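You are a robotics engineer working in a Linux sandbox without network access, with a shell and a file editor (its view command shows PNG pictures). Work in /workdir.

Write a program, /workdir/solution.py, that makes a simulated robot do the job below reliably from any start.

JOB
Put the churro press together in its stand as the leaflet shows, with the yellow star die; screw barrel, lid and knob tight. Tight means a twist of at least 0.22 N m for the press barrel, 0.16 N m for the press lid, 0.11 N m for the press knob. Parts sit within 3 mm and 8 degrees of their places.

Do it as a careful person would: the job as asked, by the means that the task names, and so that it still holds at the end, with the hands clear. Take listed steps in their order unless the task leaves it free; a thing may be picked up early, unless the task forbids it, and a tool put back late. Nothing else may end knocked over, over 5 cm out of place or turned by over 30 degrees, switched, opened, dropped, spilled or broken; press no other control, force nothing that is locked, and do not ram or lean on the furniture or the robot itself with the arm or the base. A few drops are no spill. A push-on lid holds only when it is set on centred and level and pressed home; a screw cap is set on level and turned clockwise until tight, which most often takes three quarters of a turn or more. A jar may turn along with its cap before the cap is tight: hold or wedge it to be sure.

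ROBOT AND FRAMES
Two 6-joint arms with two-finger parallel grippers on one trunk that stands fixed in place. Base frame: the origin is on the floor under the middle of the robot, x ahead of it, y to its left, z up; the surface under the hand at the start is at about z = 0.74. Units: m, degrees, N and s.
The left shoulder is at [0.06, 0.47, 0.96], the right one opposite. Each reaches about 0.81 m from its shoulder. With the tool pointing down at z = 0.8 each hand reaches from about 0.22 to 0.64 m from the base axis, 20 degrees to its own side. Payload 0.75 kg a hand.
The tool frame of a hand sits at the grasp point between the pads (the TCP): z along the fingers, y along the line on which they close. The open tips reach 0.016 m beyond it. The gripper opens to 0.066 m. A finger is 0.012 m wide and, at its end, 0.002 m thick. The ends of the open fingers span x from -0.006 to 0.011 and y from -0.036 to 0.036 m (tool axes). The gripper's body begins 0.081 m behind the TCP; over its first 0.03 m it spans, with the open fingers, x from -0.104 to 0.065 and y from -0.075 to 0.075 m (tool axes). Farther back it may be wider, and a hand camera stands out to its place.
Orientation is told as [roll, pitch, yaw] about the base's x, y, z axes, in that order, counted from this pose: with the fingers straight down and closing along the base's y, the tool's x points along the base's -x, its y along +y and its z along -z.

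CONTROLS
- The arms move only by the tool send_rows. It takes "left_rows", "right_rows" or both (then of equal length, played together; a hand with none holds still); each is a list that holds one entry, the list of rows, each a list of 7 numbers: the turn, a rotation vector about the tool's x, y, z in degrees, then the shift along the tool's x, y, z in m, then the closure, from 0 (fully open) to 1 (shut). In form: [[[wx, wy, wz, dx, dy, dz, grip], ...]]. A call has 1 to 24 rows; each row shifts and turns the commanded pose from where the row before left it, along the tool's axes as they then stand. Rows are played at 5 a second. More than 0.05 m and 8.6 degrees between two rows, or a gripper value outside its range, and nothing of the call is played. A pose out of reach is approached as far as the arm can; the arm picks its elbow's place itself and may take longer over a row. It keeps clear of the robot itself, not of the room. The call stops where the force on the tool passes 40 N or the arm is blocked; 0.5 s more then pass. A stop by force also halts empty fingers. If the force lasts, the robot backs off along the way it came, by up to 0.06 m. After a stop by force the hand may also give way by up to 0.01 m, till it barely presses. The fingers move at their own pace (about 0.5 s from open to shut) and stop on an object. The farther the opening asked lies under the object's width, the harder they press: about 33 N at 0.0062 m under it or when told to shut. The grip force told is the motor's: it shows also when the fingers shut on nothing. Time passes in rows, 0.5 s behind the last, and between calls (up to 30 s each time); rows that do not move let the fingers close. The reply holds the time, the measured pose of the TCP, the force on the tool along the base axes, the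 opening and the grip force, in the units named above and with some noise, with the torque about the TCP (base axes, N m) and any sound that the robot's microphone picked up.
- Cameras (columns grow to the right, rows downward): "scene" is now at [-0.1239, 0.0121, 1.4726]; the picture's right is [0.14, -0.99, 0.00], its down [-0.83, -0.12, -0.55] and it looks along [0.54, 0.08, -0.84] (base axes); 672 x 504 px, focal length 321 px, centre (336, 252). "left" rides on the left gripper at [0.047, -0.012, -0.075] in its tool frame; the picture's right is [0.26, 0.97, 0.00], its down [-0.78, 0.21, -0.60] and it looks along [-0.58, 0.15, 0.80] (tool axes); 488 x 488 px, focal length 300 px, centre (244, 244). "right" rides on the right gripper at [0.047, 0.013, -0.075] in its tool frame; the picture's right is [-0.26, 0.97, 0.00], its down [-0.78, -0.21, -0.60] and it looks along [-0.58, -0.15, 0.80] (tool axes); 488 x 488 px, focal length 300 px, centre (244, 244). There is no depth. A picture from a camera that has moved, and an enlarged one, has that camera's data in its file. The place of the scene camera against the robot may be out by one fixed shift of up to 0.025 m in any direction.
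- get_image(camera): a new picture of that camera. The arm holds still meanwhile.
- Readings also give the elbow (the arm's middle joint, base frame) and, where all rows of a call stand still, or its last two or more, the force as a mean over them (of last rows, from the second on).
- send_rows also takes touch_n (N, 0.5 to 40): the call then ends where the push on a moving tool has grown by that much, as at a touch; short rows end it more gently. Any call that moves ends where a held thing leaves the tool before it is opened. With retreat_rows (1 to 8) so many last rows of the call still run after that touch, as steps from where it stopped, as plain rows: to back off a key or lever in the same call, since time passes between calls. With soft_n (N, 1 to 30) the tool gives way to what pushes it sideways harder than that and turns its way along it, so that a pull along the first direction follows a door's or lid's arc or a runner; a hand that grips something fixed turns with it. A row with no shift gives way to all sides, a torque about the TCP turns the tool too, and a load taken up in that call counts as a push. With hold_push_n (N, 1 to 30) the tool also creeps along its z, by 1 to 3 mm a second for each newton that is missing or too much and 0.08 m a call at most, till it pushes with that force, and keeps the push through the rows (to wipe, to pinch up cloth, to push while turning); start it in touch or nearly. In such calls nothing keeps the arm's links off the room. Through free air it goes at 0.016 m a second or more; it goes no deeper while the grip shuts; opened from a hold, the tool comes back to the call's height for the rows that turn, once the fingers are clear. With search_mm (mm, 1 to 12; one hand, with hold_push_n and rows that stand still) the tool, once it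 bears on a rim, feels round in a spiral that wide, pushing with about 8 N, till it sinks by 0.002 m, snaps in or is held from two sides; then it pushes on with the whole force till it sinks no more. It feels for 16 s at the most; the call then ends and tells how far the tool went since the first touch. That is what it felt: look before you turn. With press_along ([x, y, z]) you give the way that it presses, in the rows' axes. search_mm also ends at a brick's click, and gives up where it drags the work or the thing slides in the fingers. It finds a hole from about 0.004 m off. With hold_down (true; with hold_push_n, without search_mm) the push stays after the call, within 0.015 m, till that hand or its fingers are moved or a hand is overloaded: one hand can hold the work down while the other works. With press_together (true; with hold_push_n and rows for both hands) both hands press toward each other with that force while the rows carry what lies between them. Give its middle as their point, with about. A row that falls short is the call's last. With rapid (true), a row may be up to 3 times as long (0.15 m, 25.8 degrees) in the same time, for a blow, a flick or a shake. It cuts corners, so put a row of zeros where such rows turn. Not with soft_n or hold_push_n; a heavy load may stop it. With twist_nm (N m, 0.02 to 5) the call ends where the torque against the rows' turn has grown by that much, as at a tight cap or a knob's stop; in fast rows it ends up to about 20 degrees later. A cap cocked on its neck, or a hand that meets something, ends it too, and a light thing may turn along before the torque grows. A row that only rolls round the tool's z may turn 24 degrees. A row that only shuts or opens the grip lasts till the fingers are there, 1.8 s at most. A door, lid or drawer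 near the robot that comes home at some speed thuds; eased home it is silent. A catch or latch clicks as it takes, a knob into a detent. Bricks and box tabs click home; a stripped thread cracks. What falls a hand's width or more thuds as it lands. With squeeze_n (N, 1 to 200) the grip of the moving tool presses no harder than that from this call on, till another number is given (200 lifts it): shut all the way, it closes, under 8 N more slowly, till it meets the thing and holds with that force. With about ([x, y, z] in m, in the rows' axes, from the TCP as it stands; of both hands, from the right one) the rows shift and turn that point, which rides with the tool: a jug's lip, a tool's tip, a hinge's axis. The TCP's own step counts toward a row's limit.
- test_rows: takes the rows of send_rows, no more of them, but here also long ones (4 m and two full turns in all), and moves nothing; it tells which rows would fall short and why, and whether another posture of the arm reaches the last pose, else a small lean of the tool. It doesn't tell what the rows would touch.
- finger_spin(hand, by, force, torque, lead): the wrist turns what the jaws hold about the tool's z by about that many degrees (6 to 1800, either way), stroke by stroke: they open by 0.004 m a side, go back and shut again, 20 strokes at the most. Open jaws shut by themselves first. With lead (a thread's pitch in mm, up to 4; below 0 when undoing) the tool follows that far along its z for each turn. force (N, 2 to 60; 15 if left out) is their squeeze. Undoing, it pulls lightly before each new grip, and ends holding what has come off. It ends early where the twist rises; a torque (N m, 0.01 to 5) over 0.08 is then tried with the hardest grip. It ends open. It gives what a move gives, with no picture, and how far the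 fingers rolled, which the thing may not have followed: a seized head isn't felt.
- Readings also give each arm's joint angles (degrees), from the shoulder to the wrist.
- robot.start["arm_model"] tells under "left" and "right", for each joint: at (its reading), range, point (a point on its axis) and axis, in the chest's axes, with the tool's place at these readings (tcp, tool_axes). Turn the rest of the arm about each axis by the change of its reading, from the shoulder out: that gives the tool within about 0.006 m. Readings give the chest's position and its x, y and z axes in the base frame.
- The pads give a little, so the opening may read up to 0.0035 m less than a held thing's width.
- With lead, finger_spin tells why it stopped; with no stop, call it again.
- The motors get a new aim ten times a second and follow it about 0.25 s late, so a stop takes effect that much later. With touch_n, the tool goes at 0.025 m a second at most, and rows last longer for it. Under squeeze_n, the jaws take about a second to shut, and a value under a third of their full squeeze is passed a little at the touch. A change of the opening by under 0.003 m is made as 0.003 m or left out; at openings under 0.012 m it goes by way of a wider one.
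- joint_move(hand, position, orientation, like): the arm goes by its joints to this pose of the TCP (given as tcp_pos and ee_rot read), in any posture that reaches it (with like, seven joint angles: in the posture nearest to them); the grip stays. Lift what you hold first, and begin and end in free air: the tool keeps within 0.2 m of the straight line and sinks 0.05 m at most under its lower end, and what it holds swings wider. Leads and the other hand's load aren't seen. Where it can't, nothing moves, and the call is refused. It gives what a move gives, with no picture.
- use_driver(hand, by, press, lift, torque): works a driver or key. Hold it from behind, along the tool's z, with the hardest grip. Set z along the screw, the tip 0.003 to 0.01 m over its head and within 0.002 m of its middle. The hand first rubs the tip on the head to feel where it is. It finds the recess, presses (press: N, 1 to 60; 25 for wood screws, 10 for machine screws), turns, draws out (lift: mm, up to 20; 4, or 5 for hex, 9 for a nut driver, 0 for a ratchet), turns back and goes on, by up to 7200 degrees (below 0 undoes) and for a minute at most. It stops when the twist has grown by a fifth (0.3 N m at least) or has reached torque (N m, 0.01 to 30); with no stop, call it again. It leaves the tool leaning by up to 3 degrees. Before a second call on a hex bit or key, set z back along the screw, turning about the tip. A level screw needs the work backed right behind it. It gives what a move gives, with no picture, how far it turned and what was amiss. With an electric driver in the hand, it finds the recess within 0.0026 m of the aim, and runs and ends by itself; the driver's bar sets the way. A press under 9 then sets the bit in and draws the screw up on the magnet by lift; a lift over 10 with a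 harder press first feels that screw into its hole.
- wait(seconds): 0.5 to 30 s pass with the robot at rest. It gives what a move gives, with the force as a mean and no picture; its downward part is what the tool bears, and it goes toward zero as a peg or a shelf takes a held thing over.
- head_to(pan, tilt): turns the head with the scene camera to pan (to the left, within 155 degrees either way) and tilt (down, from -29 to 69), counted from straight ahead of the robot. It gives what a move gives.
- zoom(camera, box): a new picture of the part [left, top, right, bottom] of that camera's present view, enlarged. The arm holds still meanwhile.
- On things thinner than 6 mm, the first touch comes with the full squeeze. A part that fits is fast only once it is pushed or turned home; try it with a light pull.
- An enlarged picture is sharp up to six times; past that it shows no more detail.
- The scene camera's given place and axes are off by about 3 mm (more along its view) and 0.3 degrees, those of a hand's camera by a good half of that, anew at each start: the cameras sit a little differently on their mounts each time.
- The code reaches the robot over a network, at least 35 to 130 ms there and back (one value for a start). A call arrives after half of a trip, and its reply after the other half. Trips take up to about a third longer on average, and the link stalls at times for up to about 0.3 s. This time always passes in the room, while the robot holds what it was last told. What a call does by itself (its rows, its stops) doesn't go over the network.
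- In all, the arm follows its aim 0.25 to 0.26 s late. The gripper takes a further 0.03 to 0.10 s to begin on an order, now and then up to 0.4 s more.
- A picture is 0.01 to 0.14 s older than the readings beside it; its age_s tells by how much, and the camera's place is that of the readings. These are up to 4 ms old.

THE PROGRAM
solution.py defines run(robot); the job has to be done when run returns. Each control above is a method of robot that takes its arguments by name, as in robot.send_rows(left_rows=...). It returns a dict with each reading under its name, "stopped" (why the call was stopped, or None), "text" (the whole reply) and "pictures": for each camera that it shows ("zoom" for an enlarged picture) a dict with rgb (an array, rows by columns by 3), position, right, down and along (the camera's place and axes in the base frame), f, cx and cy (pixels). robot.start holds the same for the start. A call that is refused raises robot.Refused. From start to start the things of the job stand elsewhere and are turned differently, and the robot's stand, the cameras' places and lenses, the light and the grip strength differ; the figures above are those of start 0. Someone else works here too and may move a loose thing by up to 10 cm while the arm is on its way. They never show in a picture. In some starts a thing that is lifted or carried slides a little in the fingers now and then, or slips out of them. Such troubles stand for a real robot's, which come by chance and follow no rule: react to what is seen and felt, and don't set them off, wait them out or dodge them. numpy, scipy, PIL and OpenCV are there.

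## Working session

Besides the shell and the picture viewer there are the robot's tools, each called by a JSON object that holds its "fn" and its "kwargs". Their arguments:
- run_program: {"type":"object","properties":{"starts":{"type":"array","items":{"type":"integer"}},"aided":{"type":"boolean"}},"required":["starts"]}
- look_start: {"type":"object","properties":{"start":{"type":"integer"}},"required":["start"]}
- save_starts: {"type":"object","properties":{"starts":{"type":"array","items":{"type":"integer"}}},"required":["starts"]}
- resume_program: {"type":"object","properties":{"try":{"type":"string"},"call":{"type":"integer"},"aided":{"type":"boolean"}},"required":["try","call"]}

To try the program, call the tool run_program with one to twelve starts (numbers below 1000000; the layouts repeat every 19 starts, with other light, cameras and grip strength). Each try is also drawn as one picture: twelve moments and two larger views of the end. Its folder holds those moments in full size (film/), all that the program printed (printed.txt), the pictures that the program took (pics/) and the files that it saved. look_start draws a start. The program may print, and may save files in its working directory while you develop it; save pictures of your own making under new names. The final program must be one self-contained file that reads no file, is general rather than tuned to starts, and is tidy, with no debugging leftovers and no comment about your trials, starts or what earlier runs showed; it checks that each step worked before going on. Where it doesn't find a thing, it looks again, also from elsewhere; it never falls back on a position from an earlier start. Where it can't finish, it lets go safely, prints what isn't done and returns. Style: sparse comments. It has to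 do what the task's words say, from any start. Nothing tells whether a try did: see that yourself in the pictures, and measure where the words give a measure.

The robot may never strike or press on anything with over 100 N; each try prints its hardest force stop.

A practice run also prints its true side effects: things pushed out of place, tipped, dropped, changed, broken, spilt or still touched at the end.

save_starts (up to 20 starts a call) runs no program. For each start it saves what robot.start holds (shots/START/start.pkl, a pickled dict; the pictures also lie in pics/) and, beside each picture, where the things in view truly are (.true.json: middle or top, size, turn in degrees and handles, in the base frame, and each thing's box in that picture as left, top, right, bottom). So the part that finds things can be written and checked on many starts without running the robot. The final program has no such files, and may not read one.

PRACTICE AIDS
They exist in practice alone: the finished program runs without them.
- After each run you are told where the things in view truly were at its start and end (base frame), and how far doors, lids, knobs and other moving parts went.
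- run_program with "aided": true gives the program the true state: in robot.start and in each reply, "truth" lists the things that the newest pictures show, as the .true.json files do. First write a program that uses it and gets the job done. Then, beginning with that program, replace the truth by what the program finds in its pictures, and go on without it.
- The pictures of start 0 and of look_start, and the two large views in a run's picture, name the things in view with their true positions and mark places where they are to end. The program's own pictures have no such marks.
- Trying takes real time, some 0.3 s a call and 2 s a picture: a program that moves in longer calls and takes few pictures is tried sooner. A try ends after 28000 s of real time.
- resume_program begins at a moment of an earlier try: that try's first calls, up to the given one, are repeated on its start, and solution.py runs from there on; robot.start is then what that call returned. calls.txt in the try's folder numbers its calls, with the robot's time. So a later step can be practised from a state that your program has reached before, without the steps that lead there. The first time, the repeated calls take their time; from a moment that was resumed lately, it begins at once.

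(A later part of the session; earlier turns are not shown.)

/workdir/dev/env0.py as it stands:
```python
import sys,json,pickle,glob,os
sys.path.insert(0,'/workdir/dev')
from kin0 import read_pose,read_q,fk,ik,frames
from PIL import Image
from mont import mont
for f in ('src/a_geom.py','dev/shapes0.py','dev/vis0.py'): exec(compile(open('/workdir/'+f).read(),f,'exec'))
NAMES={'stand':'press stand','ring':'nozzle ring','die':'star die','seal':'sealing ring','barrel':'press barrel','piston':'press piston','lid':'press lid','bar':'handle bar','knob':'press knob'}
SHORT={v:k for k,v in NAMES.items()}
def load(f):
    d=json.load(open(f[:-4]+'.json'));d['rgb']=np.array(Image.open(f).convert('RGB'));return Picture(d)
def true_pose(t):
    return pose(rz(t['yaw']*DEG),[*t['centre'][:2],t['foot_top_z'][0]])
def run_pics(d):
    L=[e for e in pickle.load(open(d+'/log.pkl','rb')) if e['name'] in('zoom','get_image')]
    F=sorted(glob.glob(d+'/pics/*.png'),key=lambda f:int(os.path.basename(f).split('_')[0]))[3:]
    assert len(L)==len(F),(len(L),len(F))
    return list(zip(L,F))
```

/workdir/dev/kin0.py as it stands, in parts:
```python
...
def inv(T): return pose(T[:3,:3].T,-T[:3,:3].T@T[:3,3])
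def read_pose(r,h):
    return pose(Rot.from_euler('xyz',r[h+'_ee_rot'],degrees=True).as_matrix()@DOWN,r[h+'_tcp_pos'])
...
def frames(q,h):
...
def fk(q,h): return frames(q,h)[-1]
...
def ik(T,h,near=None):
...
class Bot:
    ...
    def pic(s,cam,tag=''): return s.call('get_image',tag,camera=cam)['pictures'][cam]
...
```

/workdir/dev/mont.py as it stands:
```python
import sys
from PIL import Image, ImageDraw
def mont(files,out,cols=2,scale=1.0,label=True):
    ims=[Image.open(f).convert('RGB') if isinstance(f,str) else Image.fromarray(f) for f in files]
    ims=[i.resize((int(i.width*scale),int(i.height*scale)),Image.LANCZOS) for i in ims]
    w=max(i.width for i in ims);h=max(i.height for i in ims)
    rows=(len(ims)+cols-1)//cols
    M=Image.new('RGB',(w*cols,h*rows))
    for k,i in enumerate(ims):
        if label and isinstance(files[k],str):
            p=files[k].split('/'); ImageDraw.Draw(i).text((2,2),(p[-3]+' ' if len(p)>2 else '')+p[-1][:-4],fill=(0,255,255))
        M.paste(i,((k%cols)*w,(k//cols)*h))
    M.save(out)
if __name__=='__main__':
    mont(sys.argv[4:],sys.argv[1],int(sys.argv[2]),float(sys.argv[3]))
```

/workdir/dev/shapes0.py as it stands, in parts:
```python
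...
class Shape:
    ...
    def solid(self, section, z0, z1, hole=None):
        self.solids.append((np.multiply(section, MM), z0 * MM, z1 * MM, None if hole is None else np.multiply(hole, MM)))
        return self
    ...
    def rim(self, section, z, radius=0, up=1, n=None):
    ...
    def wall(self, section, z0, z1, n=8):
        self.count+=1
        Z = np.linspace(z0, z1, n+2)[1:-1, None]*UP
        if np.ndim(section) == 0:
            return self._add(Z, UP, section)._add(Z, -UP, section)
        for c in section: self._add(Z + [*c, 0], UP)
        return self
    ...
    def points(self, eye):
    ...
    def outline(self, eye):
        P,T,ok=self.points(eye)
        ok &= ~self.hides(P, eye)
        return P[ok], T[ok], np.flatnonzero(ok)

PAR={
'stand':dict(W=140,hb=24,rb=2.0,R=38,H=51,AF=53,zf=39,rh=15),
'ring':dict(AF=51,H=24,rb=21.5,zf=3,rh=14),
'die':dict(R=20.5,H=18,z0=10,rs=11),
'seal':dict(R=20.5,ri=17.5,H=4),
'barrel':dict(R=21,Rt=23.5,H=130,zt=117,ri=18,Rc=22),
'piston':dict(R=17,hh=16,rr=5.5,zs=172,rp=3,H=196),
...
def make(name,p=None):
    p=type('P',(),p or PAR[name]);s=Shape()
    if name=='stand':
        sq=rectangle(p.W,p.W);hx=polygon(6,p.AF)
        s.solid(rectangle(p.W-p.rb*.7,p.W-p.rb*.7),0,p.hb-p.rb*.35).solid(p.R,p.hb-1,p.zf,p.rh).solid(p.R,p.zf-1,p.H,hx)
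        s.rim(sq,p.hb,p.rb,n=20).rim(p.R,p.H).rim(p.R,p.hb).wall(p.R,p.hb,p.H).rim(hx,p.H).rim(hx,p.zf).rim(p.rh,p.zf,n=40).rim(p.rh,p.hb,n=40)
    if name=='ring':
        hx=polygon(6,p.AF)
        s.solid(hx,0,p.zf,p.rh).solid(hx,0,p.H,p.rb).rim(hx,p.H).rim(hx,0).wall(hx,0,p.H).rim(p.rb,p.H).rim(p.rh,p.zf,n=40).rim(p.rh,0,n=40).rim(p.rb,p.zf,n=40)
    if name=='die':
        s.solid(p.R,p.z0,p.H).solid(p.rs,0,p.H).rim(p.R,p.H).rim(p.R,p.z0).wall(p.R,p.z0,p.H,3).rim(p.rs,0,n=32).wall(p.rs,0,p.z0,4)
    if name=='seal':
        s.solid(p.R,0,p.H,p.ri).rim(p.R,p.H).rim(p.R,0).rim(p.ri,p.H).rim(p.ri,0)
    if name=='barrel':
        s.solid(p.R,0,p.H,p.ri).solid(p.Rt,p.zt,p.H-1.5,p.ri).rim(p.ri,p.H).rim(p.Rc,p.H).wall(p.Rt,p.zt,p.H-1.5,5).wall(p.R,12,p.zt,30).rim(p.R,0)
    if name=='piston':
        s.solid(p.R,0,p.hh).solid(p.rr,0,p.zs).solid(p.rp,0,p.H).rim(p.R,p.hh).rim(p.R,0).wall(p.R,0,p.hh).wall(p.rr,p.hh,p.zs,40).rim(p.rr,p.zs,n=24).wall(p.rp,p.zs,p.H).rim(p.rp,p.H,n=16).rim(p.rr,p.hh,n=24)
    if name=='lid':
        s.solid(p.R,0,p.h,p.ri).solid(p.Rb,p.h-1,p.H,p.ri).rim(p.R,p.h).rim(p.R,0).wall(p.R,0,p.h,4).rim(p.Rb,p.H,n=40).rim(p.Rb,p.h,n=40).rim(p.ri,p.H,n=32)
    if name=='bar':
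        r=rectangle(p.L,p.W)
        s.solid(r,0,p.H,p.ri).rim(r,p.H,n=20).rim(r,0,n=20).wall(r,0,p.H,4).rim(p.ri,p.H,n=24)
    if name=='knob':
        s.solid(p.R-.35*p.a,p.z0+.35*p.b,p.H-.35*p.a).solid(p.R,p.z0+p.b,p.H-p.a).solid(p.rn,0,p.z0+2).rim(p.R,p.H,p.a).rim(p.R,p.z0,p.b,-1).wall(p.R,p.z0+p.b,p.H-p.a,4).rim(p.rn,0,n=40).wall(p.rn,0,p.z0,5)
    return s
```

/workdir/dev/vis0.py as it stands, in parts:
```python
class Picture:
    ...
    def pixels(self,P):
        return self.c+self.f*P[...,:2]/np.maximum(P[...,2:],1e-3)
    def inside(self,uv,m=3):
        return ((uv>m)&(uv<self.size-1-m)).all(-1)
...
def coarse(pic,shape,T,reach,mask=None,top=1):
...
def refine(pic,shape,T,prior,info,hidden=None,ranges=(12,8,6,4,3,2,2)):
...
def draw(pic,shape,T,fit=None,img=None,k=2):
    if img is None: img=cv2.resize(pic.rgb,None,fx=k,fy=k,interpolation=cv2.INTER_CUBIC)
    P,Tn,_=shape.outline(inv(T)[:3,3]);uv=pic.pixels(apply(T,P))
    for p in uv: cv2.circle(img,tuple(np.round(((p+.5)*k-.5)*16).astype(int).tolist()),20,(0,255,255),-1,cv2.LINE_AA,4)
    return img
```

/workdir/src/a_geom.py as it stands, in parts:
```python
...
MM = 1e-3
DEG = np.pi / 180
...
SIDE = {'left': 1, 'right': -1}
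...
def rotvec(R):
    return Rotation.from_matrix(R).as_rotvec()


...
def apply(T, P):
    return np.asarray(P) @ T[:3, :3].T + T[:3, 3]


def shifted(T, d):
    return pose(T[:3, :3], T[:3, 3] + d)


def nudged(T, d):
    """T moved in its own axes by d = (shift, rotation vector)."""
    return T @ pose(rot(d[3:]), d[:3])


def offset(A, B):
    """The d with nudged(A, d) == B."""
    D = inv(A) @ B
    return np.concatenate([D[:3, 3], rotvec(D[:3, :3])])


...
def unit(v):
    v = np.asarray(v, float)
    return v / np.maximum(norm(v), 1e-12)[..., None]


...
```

View /workdir/v/a.png

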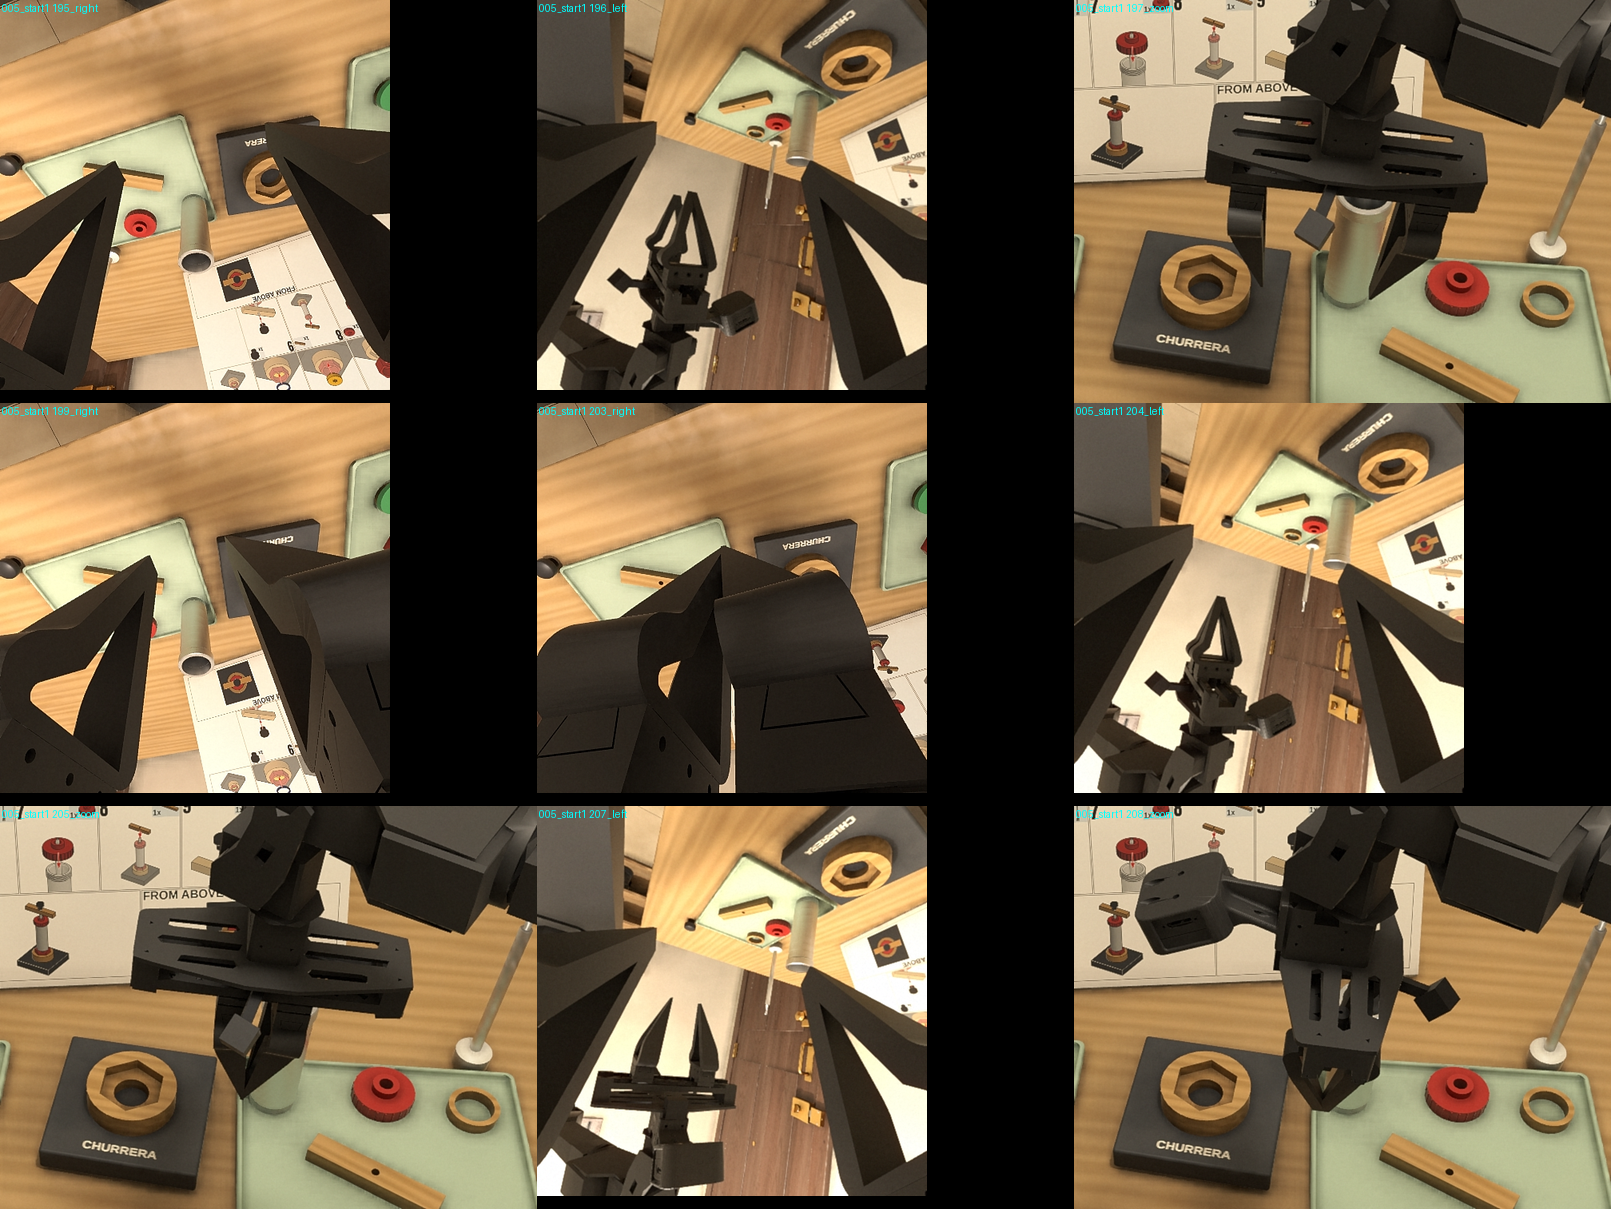

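```bash
cd /workdir; cat > dev/t2.py <<'EOF'
from env0 import *
# space carving of the fingers from own-camera silhouettes
xs=np.arange(-30,31,1.)*MM;ys=np.arange(-4,36,1.)*MM;zs=np.arange(-85,22,1.)*MM
G=np.stack(np.meshgrid(xs,ys,zs,indexing='ij'),-1)
votes=np.zeros(G.shape[:3]);cnt=0
for s in (1,2,4,13,14,18):
    A=run_pics(f'runs/005_start{s}')
    free=np.zeros(G.shape[:3],bool)
    for e,f in A:
        if e['name']!='get_image' or e['k']['camera']=='scene': continue
        h=e['k']['camera'];pic=load(f);M=inv(read_pose(e['r'],h))@pic.told;w=e['r'][h+'_gripper_width']
        if s<3 and (w>0.06): print(s,h,w,M[:3].ravel())
        elif s==1: print(w)
        bright=pic.rgb.max(-1)>85
        for sg in(1,-1):
            P=G.copy();P[...,1]=sg*(P[...,1]+w/2)
            Q=apply(inv(M),P);uv=pic.pixels(Q);ok=pic.inside(uv,0)&(Q[...,2]>0.005)
            u=np.round(uv[ok]).astype(int);free[ok]|=bright[u[:,1],u[:,0]]
    votes+=free
occ=votes<3
for k in range(len(zs)-1,0,-4):
    o=occ[:,:,k]
    if o.any(): print(round(zs[k]/MM),'x',xs[o.any(1)][[0,-1]]/MM,'y',ys[o.any(0)][[0,-1]]/MM, 'face', xs[o[:,5]][[0,-1]]/MM if o[:,5].any() else '')
EOF
python3 dev/t2.py; python3 dev/mont.py v/a.png 2 1.6 runs/005_start1/pics/19{5,9}_right.png
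```

```text
1 right 0.066 [-0.2574 -0.7746 -0.5777  0.0486  0.9663 -0.2063 -0.154   0.0108  0.0001 -0.5979  0.8016 -0.0756]
1 left 0.066 [ 0.2542 -0.7751 -0.5784  0.0466  0.9671  0.2042  0.1515 -0.0143  0.0007 -0.5979  0.8016 -0.0748]
0.033
1 left 0.066 [ 0.2542 -0.7751 -0.5784  0.0466  0.9671  0.2042  0.1515 -0.0143  0.0007 -0.5979  0.8016 -0.0748]
0.0
1 left 0.066 [ 0.2542 -0.7751 -0.5784  0.0466  0.9671  0.2042  0.1515 -0.0143  0.0007 -0.5979  0.8016 -0.0748]
1 left 0.066 [ 0.2542 -0.7751 -0.5784  0.0466  0.9671  0.2042  0.1515 -0.0143  0.0007 -0.5979  0.8016 -0.0748]
2 right 0.0659 [-0.2569 -0.7755 -0.5768  0.0488  0.9664 -0.206  -0.1535  0.0107  0.0002 -0.5968  0.8024 -0.075 ]
2 left 0.0659 [ 0.2554 -0.7756 -0.5772  0.0467  0.9668  0.2054  0.1518 -0.0144  0.0008 -0.5968  0.8024 -0.075 ]
2 left 0.0659 [ 0.2554 -0.7756 -0.5772  0.0467  0.9668  0.2054  0.1518 -0.0144  0.0008 -0.5968  0.8024 -0.075 ]
2 left 0.0659 [ 0.2554 -0.7756 -0.5772  0.0467  0.9668  0.2054  0.1518 -0.0144  0.0008 -0.5968  0.8024 -0.0751]
2 left 0.0659 [ 0.2554 -0.7756 -0.5772  0.0467  0.9668  0.2054  0.1518 -0.0144  0.0008 -0.5968  0.8024 -0.0751]
21 x [-30.   1.] y [ 5. 35.] face 
17 x [-30.   3.] y [ 4. 35.] face 
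13 x [-30.   6.] y [ 3. 35.] face 
9 x [-30.   7.] y [ 2. 35.] face 
5 x [-30.   9.] y [ 1. 35.] face [4. 8.]
1 x [-30.  10.] y [ 0. 35.] face [ 2. 10.]
-3 x [-30.  12.] y [-1. 35.] face [ 3. 11.]
-7 x [-30.  14.] y [-2. 35.] face [ 2. 12.]
-11 x [-30.  15.] y [-3. 35.] face [ 2. 13.]
-15 x [-30.  16.] y [-3. 35.] face [ 1. 16.]
-19 x [-30.  17.] y [-3. 35.] face [ 1. 16.]
-23 x [-30.  19.] y [-3. 35.] face [ 1. 18.]
-27 x [-30.  20.] y [-3. 35.] face [ 0. 19.]
-31 x [-30.  22.] y [-3. 35.] face [ 0. 19.]
-35 x [-30.  25.] y [-3. 35.] face [-1. 21.]
-39 x [-30.  27.] y [-3. 35.] face [ 2. 26.]
-43 x [-30.  30.] y [-4. 35.] face [ 3. 29.]
-47 x [-30.  30.] y [-4. 35.] face [19. 30.]
-51 x [-30.  30.] y [-3. 35.] face [12. 30.]
-55 x [-30.  30.] y [-3. 35.] face [12. 30.]
-59 x [-30.  30.] y [-4. 35.] face [-30.  28.]
-63 x [-30.  30.] y [-4. 35.] face [-30.  30.]
-67 x [-30.  30.] y [-4. 35.] face [-30.  30.]
-71 x [-30.  30.] y [-4. 35.] face [-30.  30.]
-75 x [-30.  30.] y [-4. 35.] face [-30.  30.]
-79 x [-30.  30.] y [-4. 35.] face [-30.  30.]
-83 x [-30.  30.] y [-4. 35.] face [-30.  30.]
```

View /workdir/v/a.png

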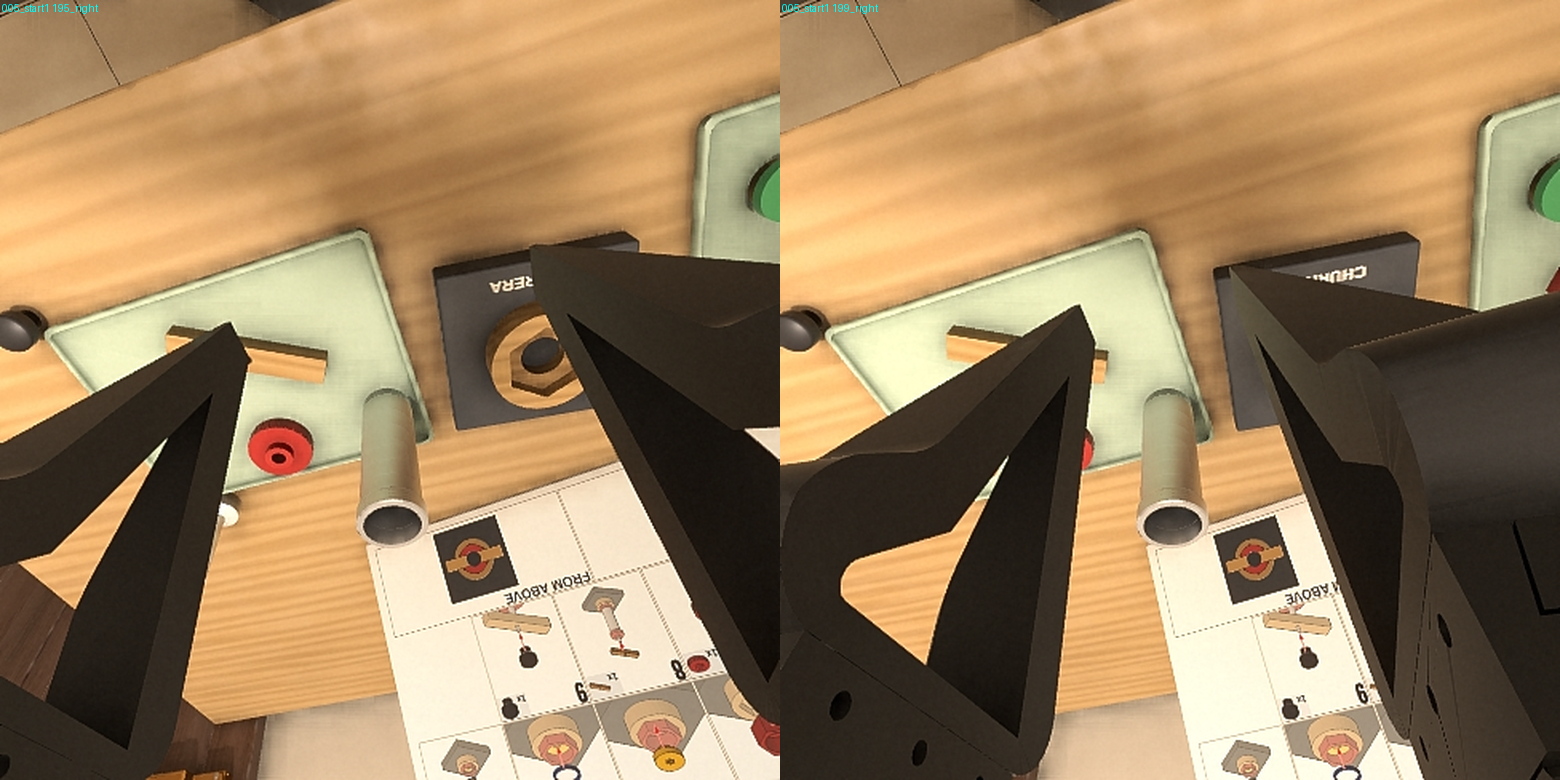

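```bash
cd /workdir; cat > dev/t2.py <<'EOF'
from env0 import *
A=run_pics('runs/005_start1')
e,f=[x for x in A if x[1].endswith('195_right.png')][0]
pic=load(f);M=inv(read_pose(e['r'],'right'))@pic.told
def ray(u,v): return unit(M[:3,:3]@[(u/1.6-244)/pic.f,(v/1.6-244)/pic.f,1])
for nm,sg,a,b in [('near',-1,(232,323),(1080,306)),('far',-1,(250,360),(1094,343)),('apex',-1,(212,393),(1080,375)),('basefar',-1,(128,749),(1019,738)),('near',1,(531,246),(1231,265)),('apex',1,(568,314),(1256,333)),('outerfar',-1,(172,738),(1050,742)),('knee',-1,(50,553),(950,531))]:
    o1=M[:3,3]-[0,sg*.033,0];o2=M[:3,3]-[0,sg*.0165,0];d1=ray(*a);d2=ray(b[0]-780,b[1])
    t=np.linalg.lstsq(np.c_[d1,-d2],o2-o1,rcond=None)[0];print(nm,sg,(o1+t[0]*d1)/MM)
for s in range(19):
    p=pickle.load(open(f'shots/{s}/start.pkl','rb'));o=''
    for h in SIDE:
        pic=Picture(p['pictures'][h]);M=inv(read_pose(p,h))@pic.told
        o+=f"{h} {(M[:3,3]/MM).round(1)} {(rotvec(M[:3,:3])/DEG).round(1)} "
    if s%3==0: print(s,o)
for h in SIDE:
    ims=[pickle.load(open(f'shots/{s}/start.pkl','rb'))['pictures'][h]['rgb'][130:250,110:380] for s in range(12)]
mont(ims,'v/a.png',4,1.3)
EOF
python3 dev/t2.py
```

```text
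near -1 [ 6.6808 -4.6499 21.1014]
far -1 [-3.824  -5.1717 21.5053]
apex -1 [ 7.4001  0.2307 -7.9126]
basefar -1 [-17.8865 -10.9456 -52.3238]
near 1 [ 7.4993 -3.5084 20.4648]
apex 1 [ 1.4026 -1.9073  1.4492]
outerfar -1 [-26.4022 -10.7531 -48.4904]
knee -1 [  9.7432  -9.9229 -40.1582]
0 left [ 46.4 -14.5 -74.8] [-31.1 -23.9  72.4] right [ 48.6  10.9 -75.4] [-25.7 -33.3 100.8] 
3 left [ 47.  -14.6 -74.9] [-31.2 -24.   72.6] right [ 48.5  10.7 -75.4] [-25.6 -33.4 100.9] 
6 left [ 46.5 -14.4 -74.4] [-31.1 -24.   72.5] right [ 48.5  11.  -75.3] [-25.7 -33.4 100.9] 
9 left [ 46.7 -14.3 -74.8] [-31.1 -23.9  72.4] right [ 48.7  10.7 -75. ] [-25.6 -33.4 100.7] 
12 left [ 46.5 -14.1 -74.6] [-31.1 -24.   72.4] right [ 48.9  10.6 -75.1] [-25.7 -33.4 100.7] 
15 left [ 46.6 -14.7 -74.6] [-31.1 -23.9  72.4] right [ 48.9  10.9 -75.4] [-25.6 -33.4 100.8] 
18 left [ 46.4 -14.5 -74.8] [-31.1 -23.9  72.5] right [ 48.9  10.9 -75.2] [-25.7 -33.4 100.8] 
```

View /workdir/v/a.png

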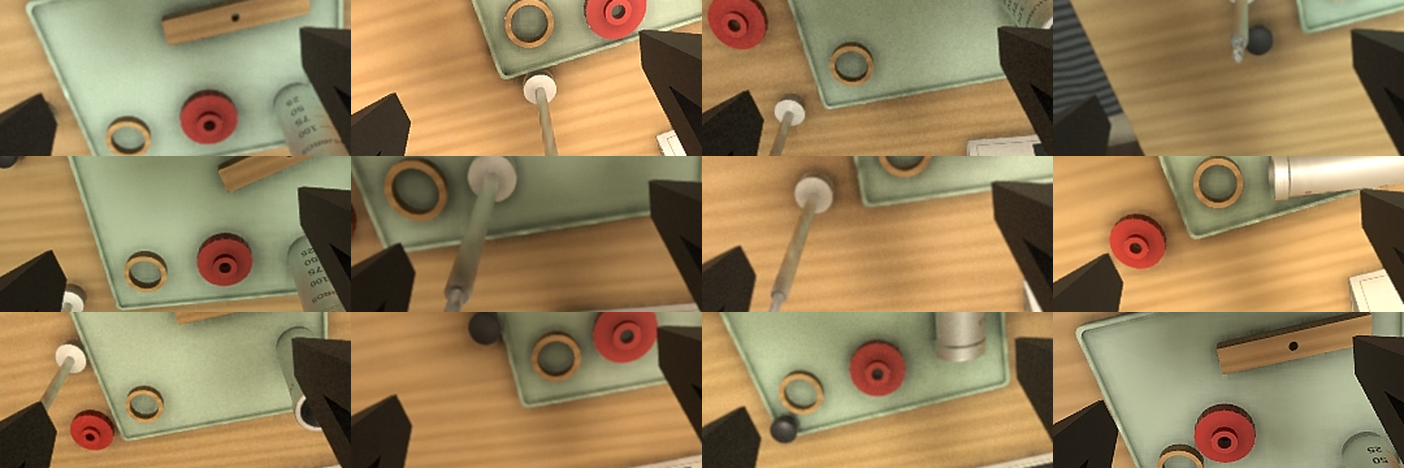

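```bash
cd /workdir; cat >> dev/vis0.py <<'EOF'
from scipy.spatial import ConvexHull
FINGER=np.array([[x,y,z] for z,xs,ys in((17,(-5,7),(0,2)),(-45,(-22,22),(0,23)),(-82,(-22,22),(0,26))) for x in xs for y in ys])*MM
FEQ=np.unique(ConvexHull(FINGER).equations.round(6),axis=0)
def hull_hides(eq,P,eye,margin):
    rate=(eye-P)@eq[:,:3].T+1e-12
    t=(margin-eq[:,3]-P@eq[:,:3].T)/rate
    return np.where(rate<0,t,0).max(1).clip(0)<np.where(rate>0,t,1).min(1).clip(None,1)
def finger_mask(M,w,margin=0.003):
    def hidden(Q):
        P=apply(M,Q);o=np.zeros(len(P),bool)
        for sg in(1,-1): o|=hull_hides(FEQ,P*[1,sg,1]-[0,w/2,0],M[:3,3]*[1,sg,1]-[0,w/2,0],margin)
        return o
    return hidden
EOF
cat > dev/t3.py <<'EOF'
from env0 import *
import re
obs=[]
PAR['stand'].update(hb=27,zf=39)
for s in (1,2,4,13,14,18):
    A=run_pics(f'runs/005_start{s}');truth={}
    for c in ['left','right','scene']:
        for t in json.load(open(f'shots/{s}/pics/000_{c}.true.json'))['things']: truth[t['name']]=t
    for e,f in A:
        for t in e['r']['truth']: truth[t['name']]=t
        if not e['tag']: continue
        pic=load(f);n=SHORT[e['tag']];sh=make(n);h=e['k']['camera']
        W=true_pose(truth[e['tag']]);T0=inv(pic.told)@W
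        T,sc=coarse(pic,sh,T0,int(pic.f*(0.02 if h=='scene' else 0.1)))
        M=None if h=='scene' else inv(read_pose(e['r'],h))@pic.told
        fit=refine(pic,sh,T,T,np.diag(1/np.array([.006]*3+[.01 if h=='scene' else .05]*3)**2),None if M is None else finger_mask(M,.066),ranges=(16,12,12,8,8,6,4,3))
        if fit is None: continue
        obs.append(dict(s=s,f=f,n=n,h=h,W=W,T=fit['T'],T0=T0,M=M,score=fit['score'],r={k:v for k,v in e['r'].items() if k.startswith(('left_','right_'))},C=e['C'],told=pic.told))
pickle.dump(obs,open('dev/obs0.pkl','wb'))
for n in PAR: print(n,np.round(np.percentile([o['score'] for o in obs if o['n']==n],[0,10,25,50,90]),2))
EOF
time python3 dev/t3.py
cat > dev/t4.py <<'EOF'
from env0 import *
obs=pickle.load(open('dev/obs0.pkl','rb'))
if os.path.exists('dev/par.json'): 
    for n,p in json.load(open('dev/par.json')).items(): PAR[n].update({k:v for k,v in p.items() if k in PAR[n]})
FIX={'stand':['W','H'],'ring':['AF'],'die':['R','H'],'seal':['R'],'barrel':['H'],'piston':['H'],'lid':['R'],'bar':['L'],'knob':['R']}
for n in sys.argv[1:] or PAR:
    O=[o for o in obs if o['n']==n];O=sorted(O,key=lambda o:-o['score'])[:int(len(O)*.8)][:40];pics=[load(o['f']) for o in O]
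    p=dict(PAR[n]);keys=[k for k in p if k not in FIX[n]]
    for reach in(8,8,6,6,4,4,3,3,2,2):
        sh=make(n,p);alts=[make(n,{**p,k:p[k]+0.05}) for k in keys]
        A=np.eye(len(keys))*2;bb=np.zeros(len(keys));ed=[]
        for o,pic in zip(O,pics):
            info=np.diag(1/np.array([.006]*3+[.01 if o['h']=='scene' else .05]*3)**2)
            fit=refine(pic,sh,o['T'],o['T'],info,None if o['M'] is None else finger_mask(o['M'],.066),ranges=(reach,))
            if fit is None: continue
            T=o['T']=fit['T'];o['score']=fit['score'];eye=inv(T)[:3,3];P=sh.points(eye)[0][fit['idx']]
            res=lambda T,P:((fit['uv']-pic.pixels(apply(T,P)))*fit['nrm']).sum(1)
            r=res(T,P)
            Jp=np.array([(r-res(T,a.points(eye)[0][fit['idx']]))/0.05 for a in alts]).T
            Jt=np.array([(r-res(nudged(T,d*1e-5),P))/1e-5 for d in np.eye(6)]).T
            w=fit['w'];Hi=np.linalg.inv((Jt.T*w)@Jt+info);B=(Jp.T*w)@Jt
            A+=(Jp.T*w)@Jp-B@Hi@B.T;bb+=(Jp.T*w)@r-B@Hi@((Jt.T*w)@r)
            ed.append(np.c_[sh.edges[fit['idx'],13],fit['w0']*(abs(r)<1.2)])
        d=np.linalg.solve(A,bb)
        for k,x in zip(keys,d): p[k]=max(0.05,p[k]+float(np.clip(x,-1.5,1.5)))
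    ed=np.vstack(ed)
    print(n,{k:round(v,2) for k,v in p.items()},'score',np.median([o['score'] for o in O]).round(2),'edges',{int(k):round(float(ed[ed[:,0]==k,1].mean()),2) for k in np.unique(ed[:,0])})
    PAR[n]=p
json.dump(PAR,open('dev/par.json','w'))
EOF
time python3 dev/t4.py
```

```text
stand [0.34 0.41 0.44 0.49 0.56]
ring [0.57 0.63 0.66 0.71 0.79]
die [0.91 0.93 0.95 0.96 0.98]
seal [0.48 0.92 0.95 0.96 0.98]
barrel [0.39 0.59 0.62 0.65 0.77]
piston [0.42 0.67 0.7  0.73 0.78]
lid [0.43 0.46 0.48 0.53 0.71]
bar [0.78 0.87 0.91 0.94 0.98]
knob [0.35 0.53 0.64 0.74 0.87]
stand {'W': 140, 'hb': 28.3, 'rb': 3.98, 'R': 40.02, 'H': 51, 'AF': 52.19, 'zf': 40.08, 'rh': 15.71} score 0.95 edges {1: 0.97, 2: 0.98, 3: 0.93, 4: 0.88, 5: 0.97, 6: 0.84, 7: 0.99, 8: 0.87}
ring {'AF': 51, 'H': 23.86, 'rb': 21.07, 'zf': 2.93, 'rh': 13.87} score 0.94 edges {1: 0.99, 2: 0.92, 3: 0.89, 4: 0.99, 5: 0.91, 6: 0.81, 7: 0.79}
die {'R': 20.5, 'H': 18, 'z0': 9.84, 'rs': 11.0} score 0.96 edges {1: 0.98, 2: 0.94, 3: 0.97}
seal {'R': 20.5, 'ri': 17.56, 'H': 3.7} score 0.97 edges {1: 0.96, 2: 0.97, 3: 0.98, 4: 0.96}
barrel {'R': 21.9, 'Rt': 24.02, 'H': 130, 'zt': 116.54, 'ri': 19.37, 'Rc': 23.05} score 0.85 edges {1: 0.94, 2: 0.86, 3: 0.85, 4: 0.79, 5: 0.63}
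piston {'R': 17.05, 'hh': 16.46, 'rr': 5.36, 'zs': 171.82, 'rp': 2.94, 'H': 196} score 0.75 edges {1: 0.98, 2: 0.57, 3: 0.91, 4: 0.87, 5: 0.34, 6: 0.84, 7: 0.46, 8: 0.22}
lid {'R': 27.5, 'h': 13.7, 'Rb': 11.76, 'H': 21.61, 'ri': 6.33} score 0.86 edges {1: 0.94, 2: 0.84, 3: 0.71, 4: 0.67, 5: 0.97, 6: 0.98}
bar {'L': 120, 'W': 21.86, 'H': 15.67, 'ri': 3.56} score 0.96 edges {1: 0.97, 2: 0.91, 3: 0.85, 4: 1.0}
knob {'R': 15, 'H': 24.44, 'z0': 14.27, 'a': 2.22, 'rn': 9.51, 'b': 0.05} score 0.86 edges {1: 0.99, 2: 0.73, 3: 0.8, 4: 0.72}
real	0m53.285s
user	0m50.185s
sys	0m3.009s

real	0m19.360s
user	0m19.170s
sys	0m0.372s
```

```bash
cd /workdir; python3 - <<'EOF'
import re
s=open('dev/shapes0.py').read()
s=s.replace("'barrel':dict(R=21,","'barrel':dict(Rb=20.5,R=21,").replace("s.solid(p.R,0,p.H,p.ri).solid(p.Rt","s.solid(p.Rb,0,12,p.ri).solid(p.R,10,p.H,p.ri).solid(p.Rt").replace(".wall(p.R,12,p.zt,30).rim(p.R,0)",".wall(p.R,12,p.zt,30).rim(p.Rb,0)")
open('dev/shapes0.py','w').write(s)
EOF
python3 dev/t4.py barrel; cat > dev/t5.py <<'EOF'
from env0 import *
obs=pickle.load(open('dev/obs0.pkl','rb'))
for n,p in json.load(open('dev/par.json')).items(): PAR[n].update(p)
ims=[]
for n,k in(('barrel',3),('knob',2),('piston',1)):
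    O=[o for o in obs if o['n']==n and o['score']>.5];O.sort(key=lambda o:unit(inv(o['T'])[:3,3]-[0,0,.06*(n=='barrel')])[2])
    for o in O[:k]:
        pic=load(o['f']);sh=make(n);fit=refine(pic,sh,o['T'],o['T'],np.diag(1/np.array([.006]*3+[.05]*3)**2),finger_mask(o['M'],.066))
        uv=pic.pixels(apply(fit['T'],sh.outline(inv(fit['T'])[:3,3])[0]));c=(uv.min(0)+uv.max(0))/2;r=np.ptp(uv,axis=0).max()/2+10;kk=260/r
        im=draw(pic,sh,fit['T'],k=kk);ims.append(cv2.getRectSubPix(im,(520,520),tuple((c*kk).tolist())))
mont(ims,'v/a.png',3)
EOF
python3 dev/t5.py
```

```text
barrel {'Rb': 20.71, 'R': 21.68, 'Rt': 23.78, 'H': 130, 'zt': 116.24, 'ri': 19.19, 'Rc': 22.83} score 0.87 edges {1: 0.96, 2: 0.86, 3: 0.87, 4: 0.81, 5: 0.75}
```

View /workdir/v/a.png

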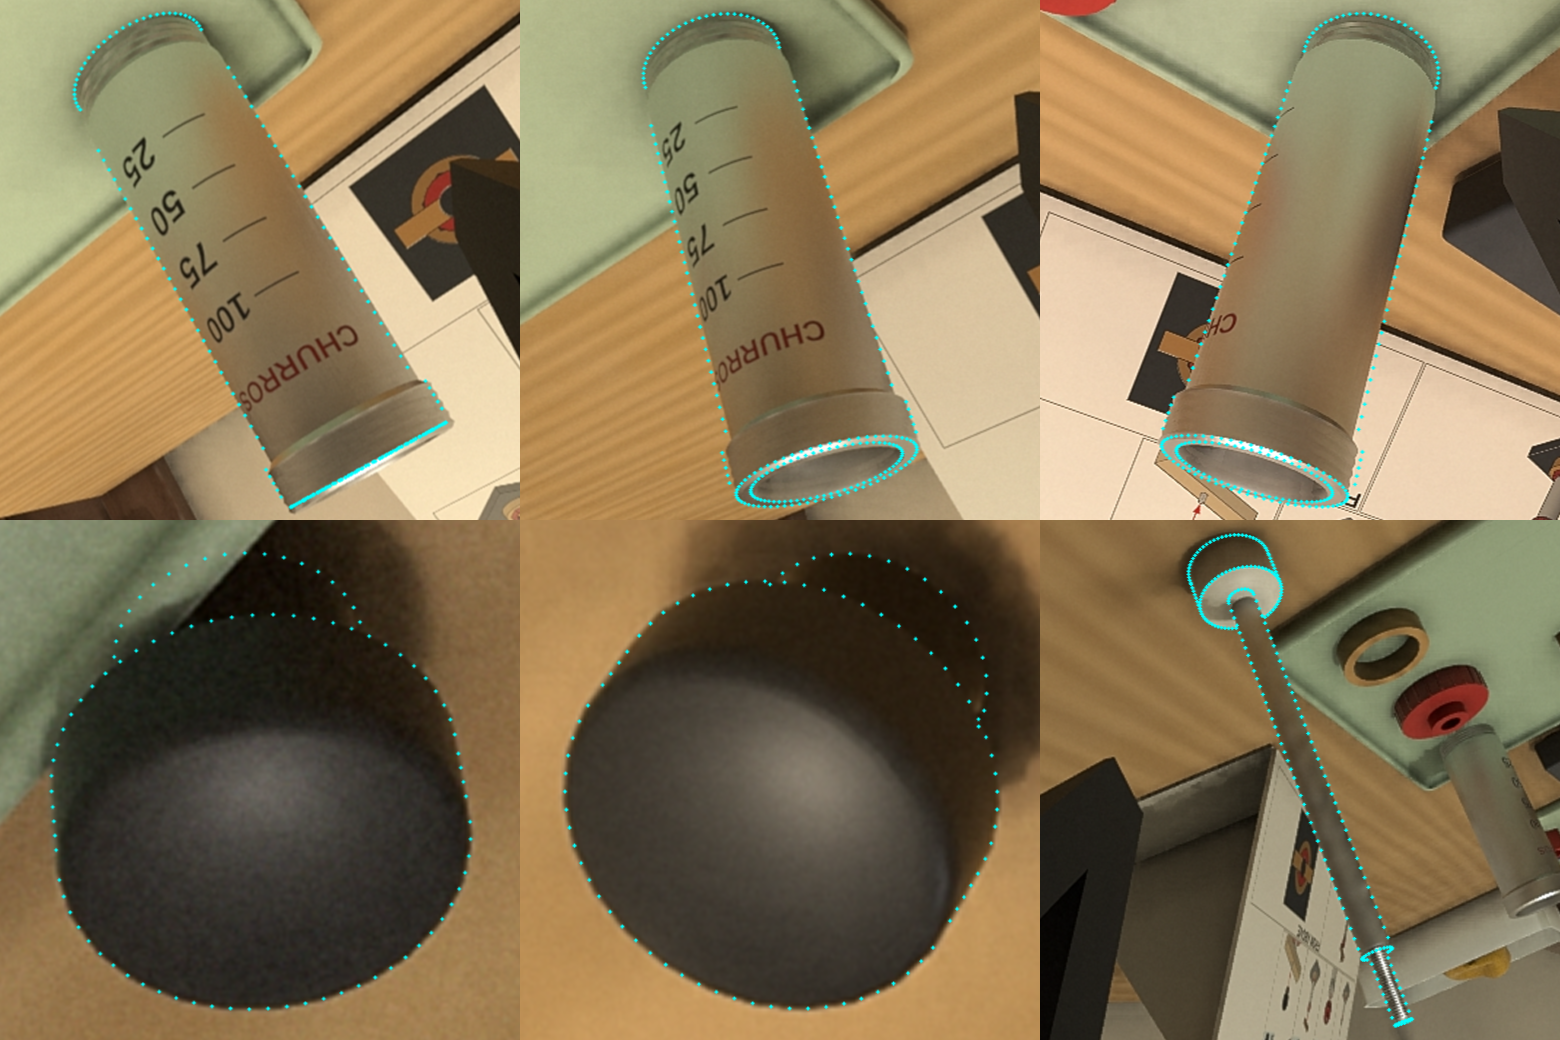

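```bash
cd /workdir; sed -i "s/^PAR\['stand'\].update(hb=27,zf=39)/for n,p in json.load(open('dev\/par.json')).items(): PAR[n].update(p)/; s/ranges=(16,12,12,8,8,6,4,3))/ranges=(16,12,12,8,8,6,4,3,2,2))/; s/T=fit\['T'\],T0/T=fit['T'],H=fit['H'],T0/" dev/t3.py; python3 dev/t3.py; cat > dev/t6.py <<'EOF'
from env0 import *
from scipy.optimize import least_squares
np.set_printoptions(precision=2,suppress=True,linewidth=200)
obs=pickle.load(open('dev/obs0.pkl','rb'))
AX=[2,1,1,0,1,0]
def grav(q):
    F=frames(q,'left')
    ms=[(1,0.80,[.02,0,.226]),(2,0.79,[.105,0,0]),(3,0.32,[.05,0,0]),(4,0.41,[.047,0,0.01]),(5,0.12,[.03,0,0]),(6,0.55,[-0.015,0,-.11])]
    tau=np.zeros(6)
    for l,m,c in ms:
        p=apply(F[l],c)
        for j in range(min(l+1,6)): tau[j]+=np.cross(p-F[j][:3,3],[0,0,-9.81*m])@F[j][:3,AX[j]]
    return tau
def sq(H):
    w,V=np.linalg.eigh(H);return (V*np.sqrt(w.clip(0))).T
U=np.array([MM]*3+[DEG]*3)
def prep(s,h,names=('stand','ring','lid','bar','seal','die','barrel')):
    O=[o for o in obs if o['s']==s and o['h']==h and o['score']>.75 and o['n'] in names]
    for o in O:
        o['Tr']=read_pose(o['r'],h);o['q']=ik(o['Tr'],h);o['qc']=ik(o['C'][h],h);o['tau']=grav(o['q'])
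        o['S']=sq(np.linalg.inv(np.linalg.inv(o['H']+np.eye(6)*1e-3)+np.diag((U*[.2,.2,.2,.1,.1,.1])**2)))
    return O
if __name__=='__main__':
  for s in (1,2,4,13):
    for h in SIDE:
        O=prep(s,h);M=O[0]['M']
        print(s,h,len(O),'Mstd',np.std([offset(M,o['M'])/U for o in O],0))
        def res(x,raw=False):
            R=[]
            for o in O:
                T=fk(o['q']+x[:6]*DEG+x[12:18]*DEG*o['tau'],h)
                T=shifted(T,x[18:21]*MM)
                cam=nudged(T,x[6:12]*U)@M
                d=offset(o['T'],inv(cam)@o['W'])
                R.append(np.r_[o['W'][:3,:3]@d[:3],o['W'][:3,:3]@d[3:]]/U if raw else o['S']@d)
            if raw: return np.array(R)
            return np.r_[np.ravel(R),x/np.r_[[3]*6,[3]*3,[.5]*3,[1]*6,[10]*3]]
        x=least_squares(res,np.zeros(21),loss='soft_l1',max_nfev=8).x
        print('   off',x[:6],'mount',x[6:12],'comp',x[12:18],'base',x[18:],'\n   rms',np.sqrt((res(x,True)**2).mean(0)),'chi',np.sqrt((res(x)**2).mean()).round(2))
EOF
time python3 dev/t6.py
```

```text
stand [0.9  0.91 0.93 0.94 0.97]
ring [0.86 0.89 0.9  0.92 0.95]
die [0.91 0.94 0.95 0.96 0.98]
seal [0.93 0.95 0.95 0.96 0.98]
barrel [0.5  0.77 0.82 0.86 0.91]
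piston [0.44 0.67 0.72 0.74 0.79]
lid [0.65 0.82 0.83 0.86 0.91]
bar [0.81 0.87 0.92 0.95 0.98]
knob [0.34 0.77 0.81 0.85 0.91]
1 left 36 Mstd [0.14 0.14 0.15 0.05 0.06 0.04]
   off [ 0.45 -0.38 -0.31 -0.84  0.93  0.51] mount [ 0.39  0.33 -0.19 -0.25  0.46  0.51] comp [-0.    0.02  0.04  0.03  0.38  0.  ] base [0.15 0.13 0.16] 
   rms [0.54 0.67 0.84 0.2  0.45 0.64] chi 2.32
1 right 22 Mstd [0.15 0.19 0.17 0.04 0.05 0.04]
   off [-0.49 -0.13  0.06  2.53  0.15  0.37] mount [-0.08  0.07 -0.08 -0.63 -0.29  0.36] comp [ 0.   -0.02 -0.02  0.31  0.04  0.01] base [-0.03  0.    0.04] 
   rms [2.01 1.63 2.66 0.71 0.54 1.56] chi 6.16
2 left 36 Mstd [0.16 0.18 0.16 0.03 0.04 0.04]
   off [-0.83 -0.18  0.04  2.85 -0.05  1.43] mount [ 1.43 -0.3  -0.24 -0.04  0.84  1.4 ] comp [-0.    0.01  0.01  0.3   0.4  -0.  ] base [ 0.01 -0.03  0.13] 
   rms [0.87 1.08 1.62 0.66 0.48 3.03] chi 3.67
2 right 24 Mstd [0.14 0.14 0.15 0.03 0.04 0.03]
   off [ 0.71 -0.23  0.12 -1.11 -0.31 -1.19] mount [-0.03  0.44 -0.1  -0.72 -0.04 -1.18] comp [-0.    0.   -0.04  0.14 -0.11  0.  ] base [-0.16 -0.03  0.04] 
   rms [1.75 1.24 1.49 0.35 0.37 2.53] chi 3.52
4 left 36 Mstd [0.16 0.18 0.12 0.04 0.03 0.04]
   off [ 0.4  -0.01  0.02  0.29  0.17 -0.06] mount [-0.02  0.09 -0.01 -0.23 -0.02 -0.06] comp [-0.   -0.07  0.17 -0.02  0.02 -0.  ] base [0.04 0.04 0.02] 
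   rms [3.1  2.67 2.61 1.17 1.05 0.72] chi 9.4
4 right 23 Mstd [0.12 0.14 0.14 0.03 0.03 0.03]
   off [ 0.88 -0.17 -0.33 -2.83  1.06 -2.02] mount [-0.23  0.52 -0.03 -0.36  0.52 -2.  ] comp [-0.    0.05  0.03 -0.33  0.06 -0.01] base [0.27 0.08 0.12] 
   rms [2.22 2.9  1.76 0.77 0.57 4.01] chi 6.73
13 left 36 Mstd [0.15 0.18 0.17 0.04 0.04 0.03]
   off [-1.22 -0.08  0.12  3.02 -0.26  0.18] mount [ 0.72  0.46 -0.14 -0.38  0.41  0.17] comp [-0.    0.02 -0.07  0.24 -0.12 -0.  ] base [-0.28  0.1   0.11] 
   rms [0.93 0.73 1.15 0.34 0.6  1.9 ] chi 2.73
13 right 21 Mstd [0.13 0.14 0.14 0.04 0.04 0.03]
   off [ 0.62 -0.02  0.03  0.65  0.    0.04] mount [ 0.02  0.02 -0.02 -0.07  0.05  0.04] comp [-0.   -0.07  0.13  0.07 -0.02 -0.  ] base [-0.07  0.03  0.  ] 
   rms [3.65 3.58 2.51 1.12 1.44 0.74] chi 9.93
real	0m4.324s
user	0m4.465s
sys	0m0.032s
```

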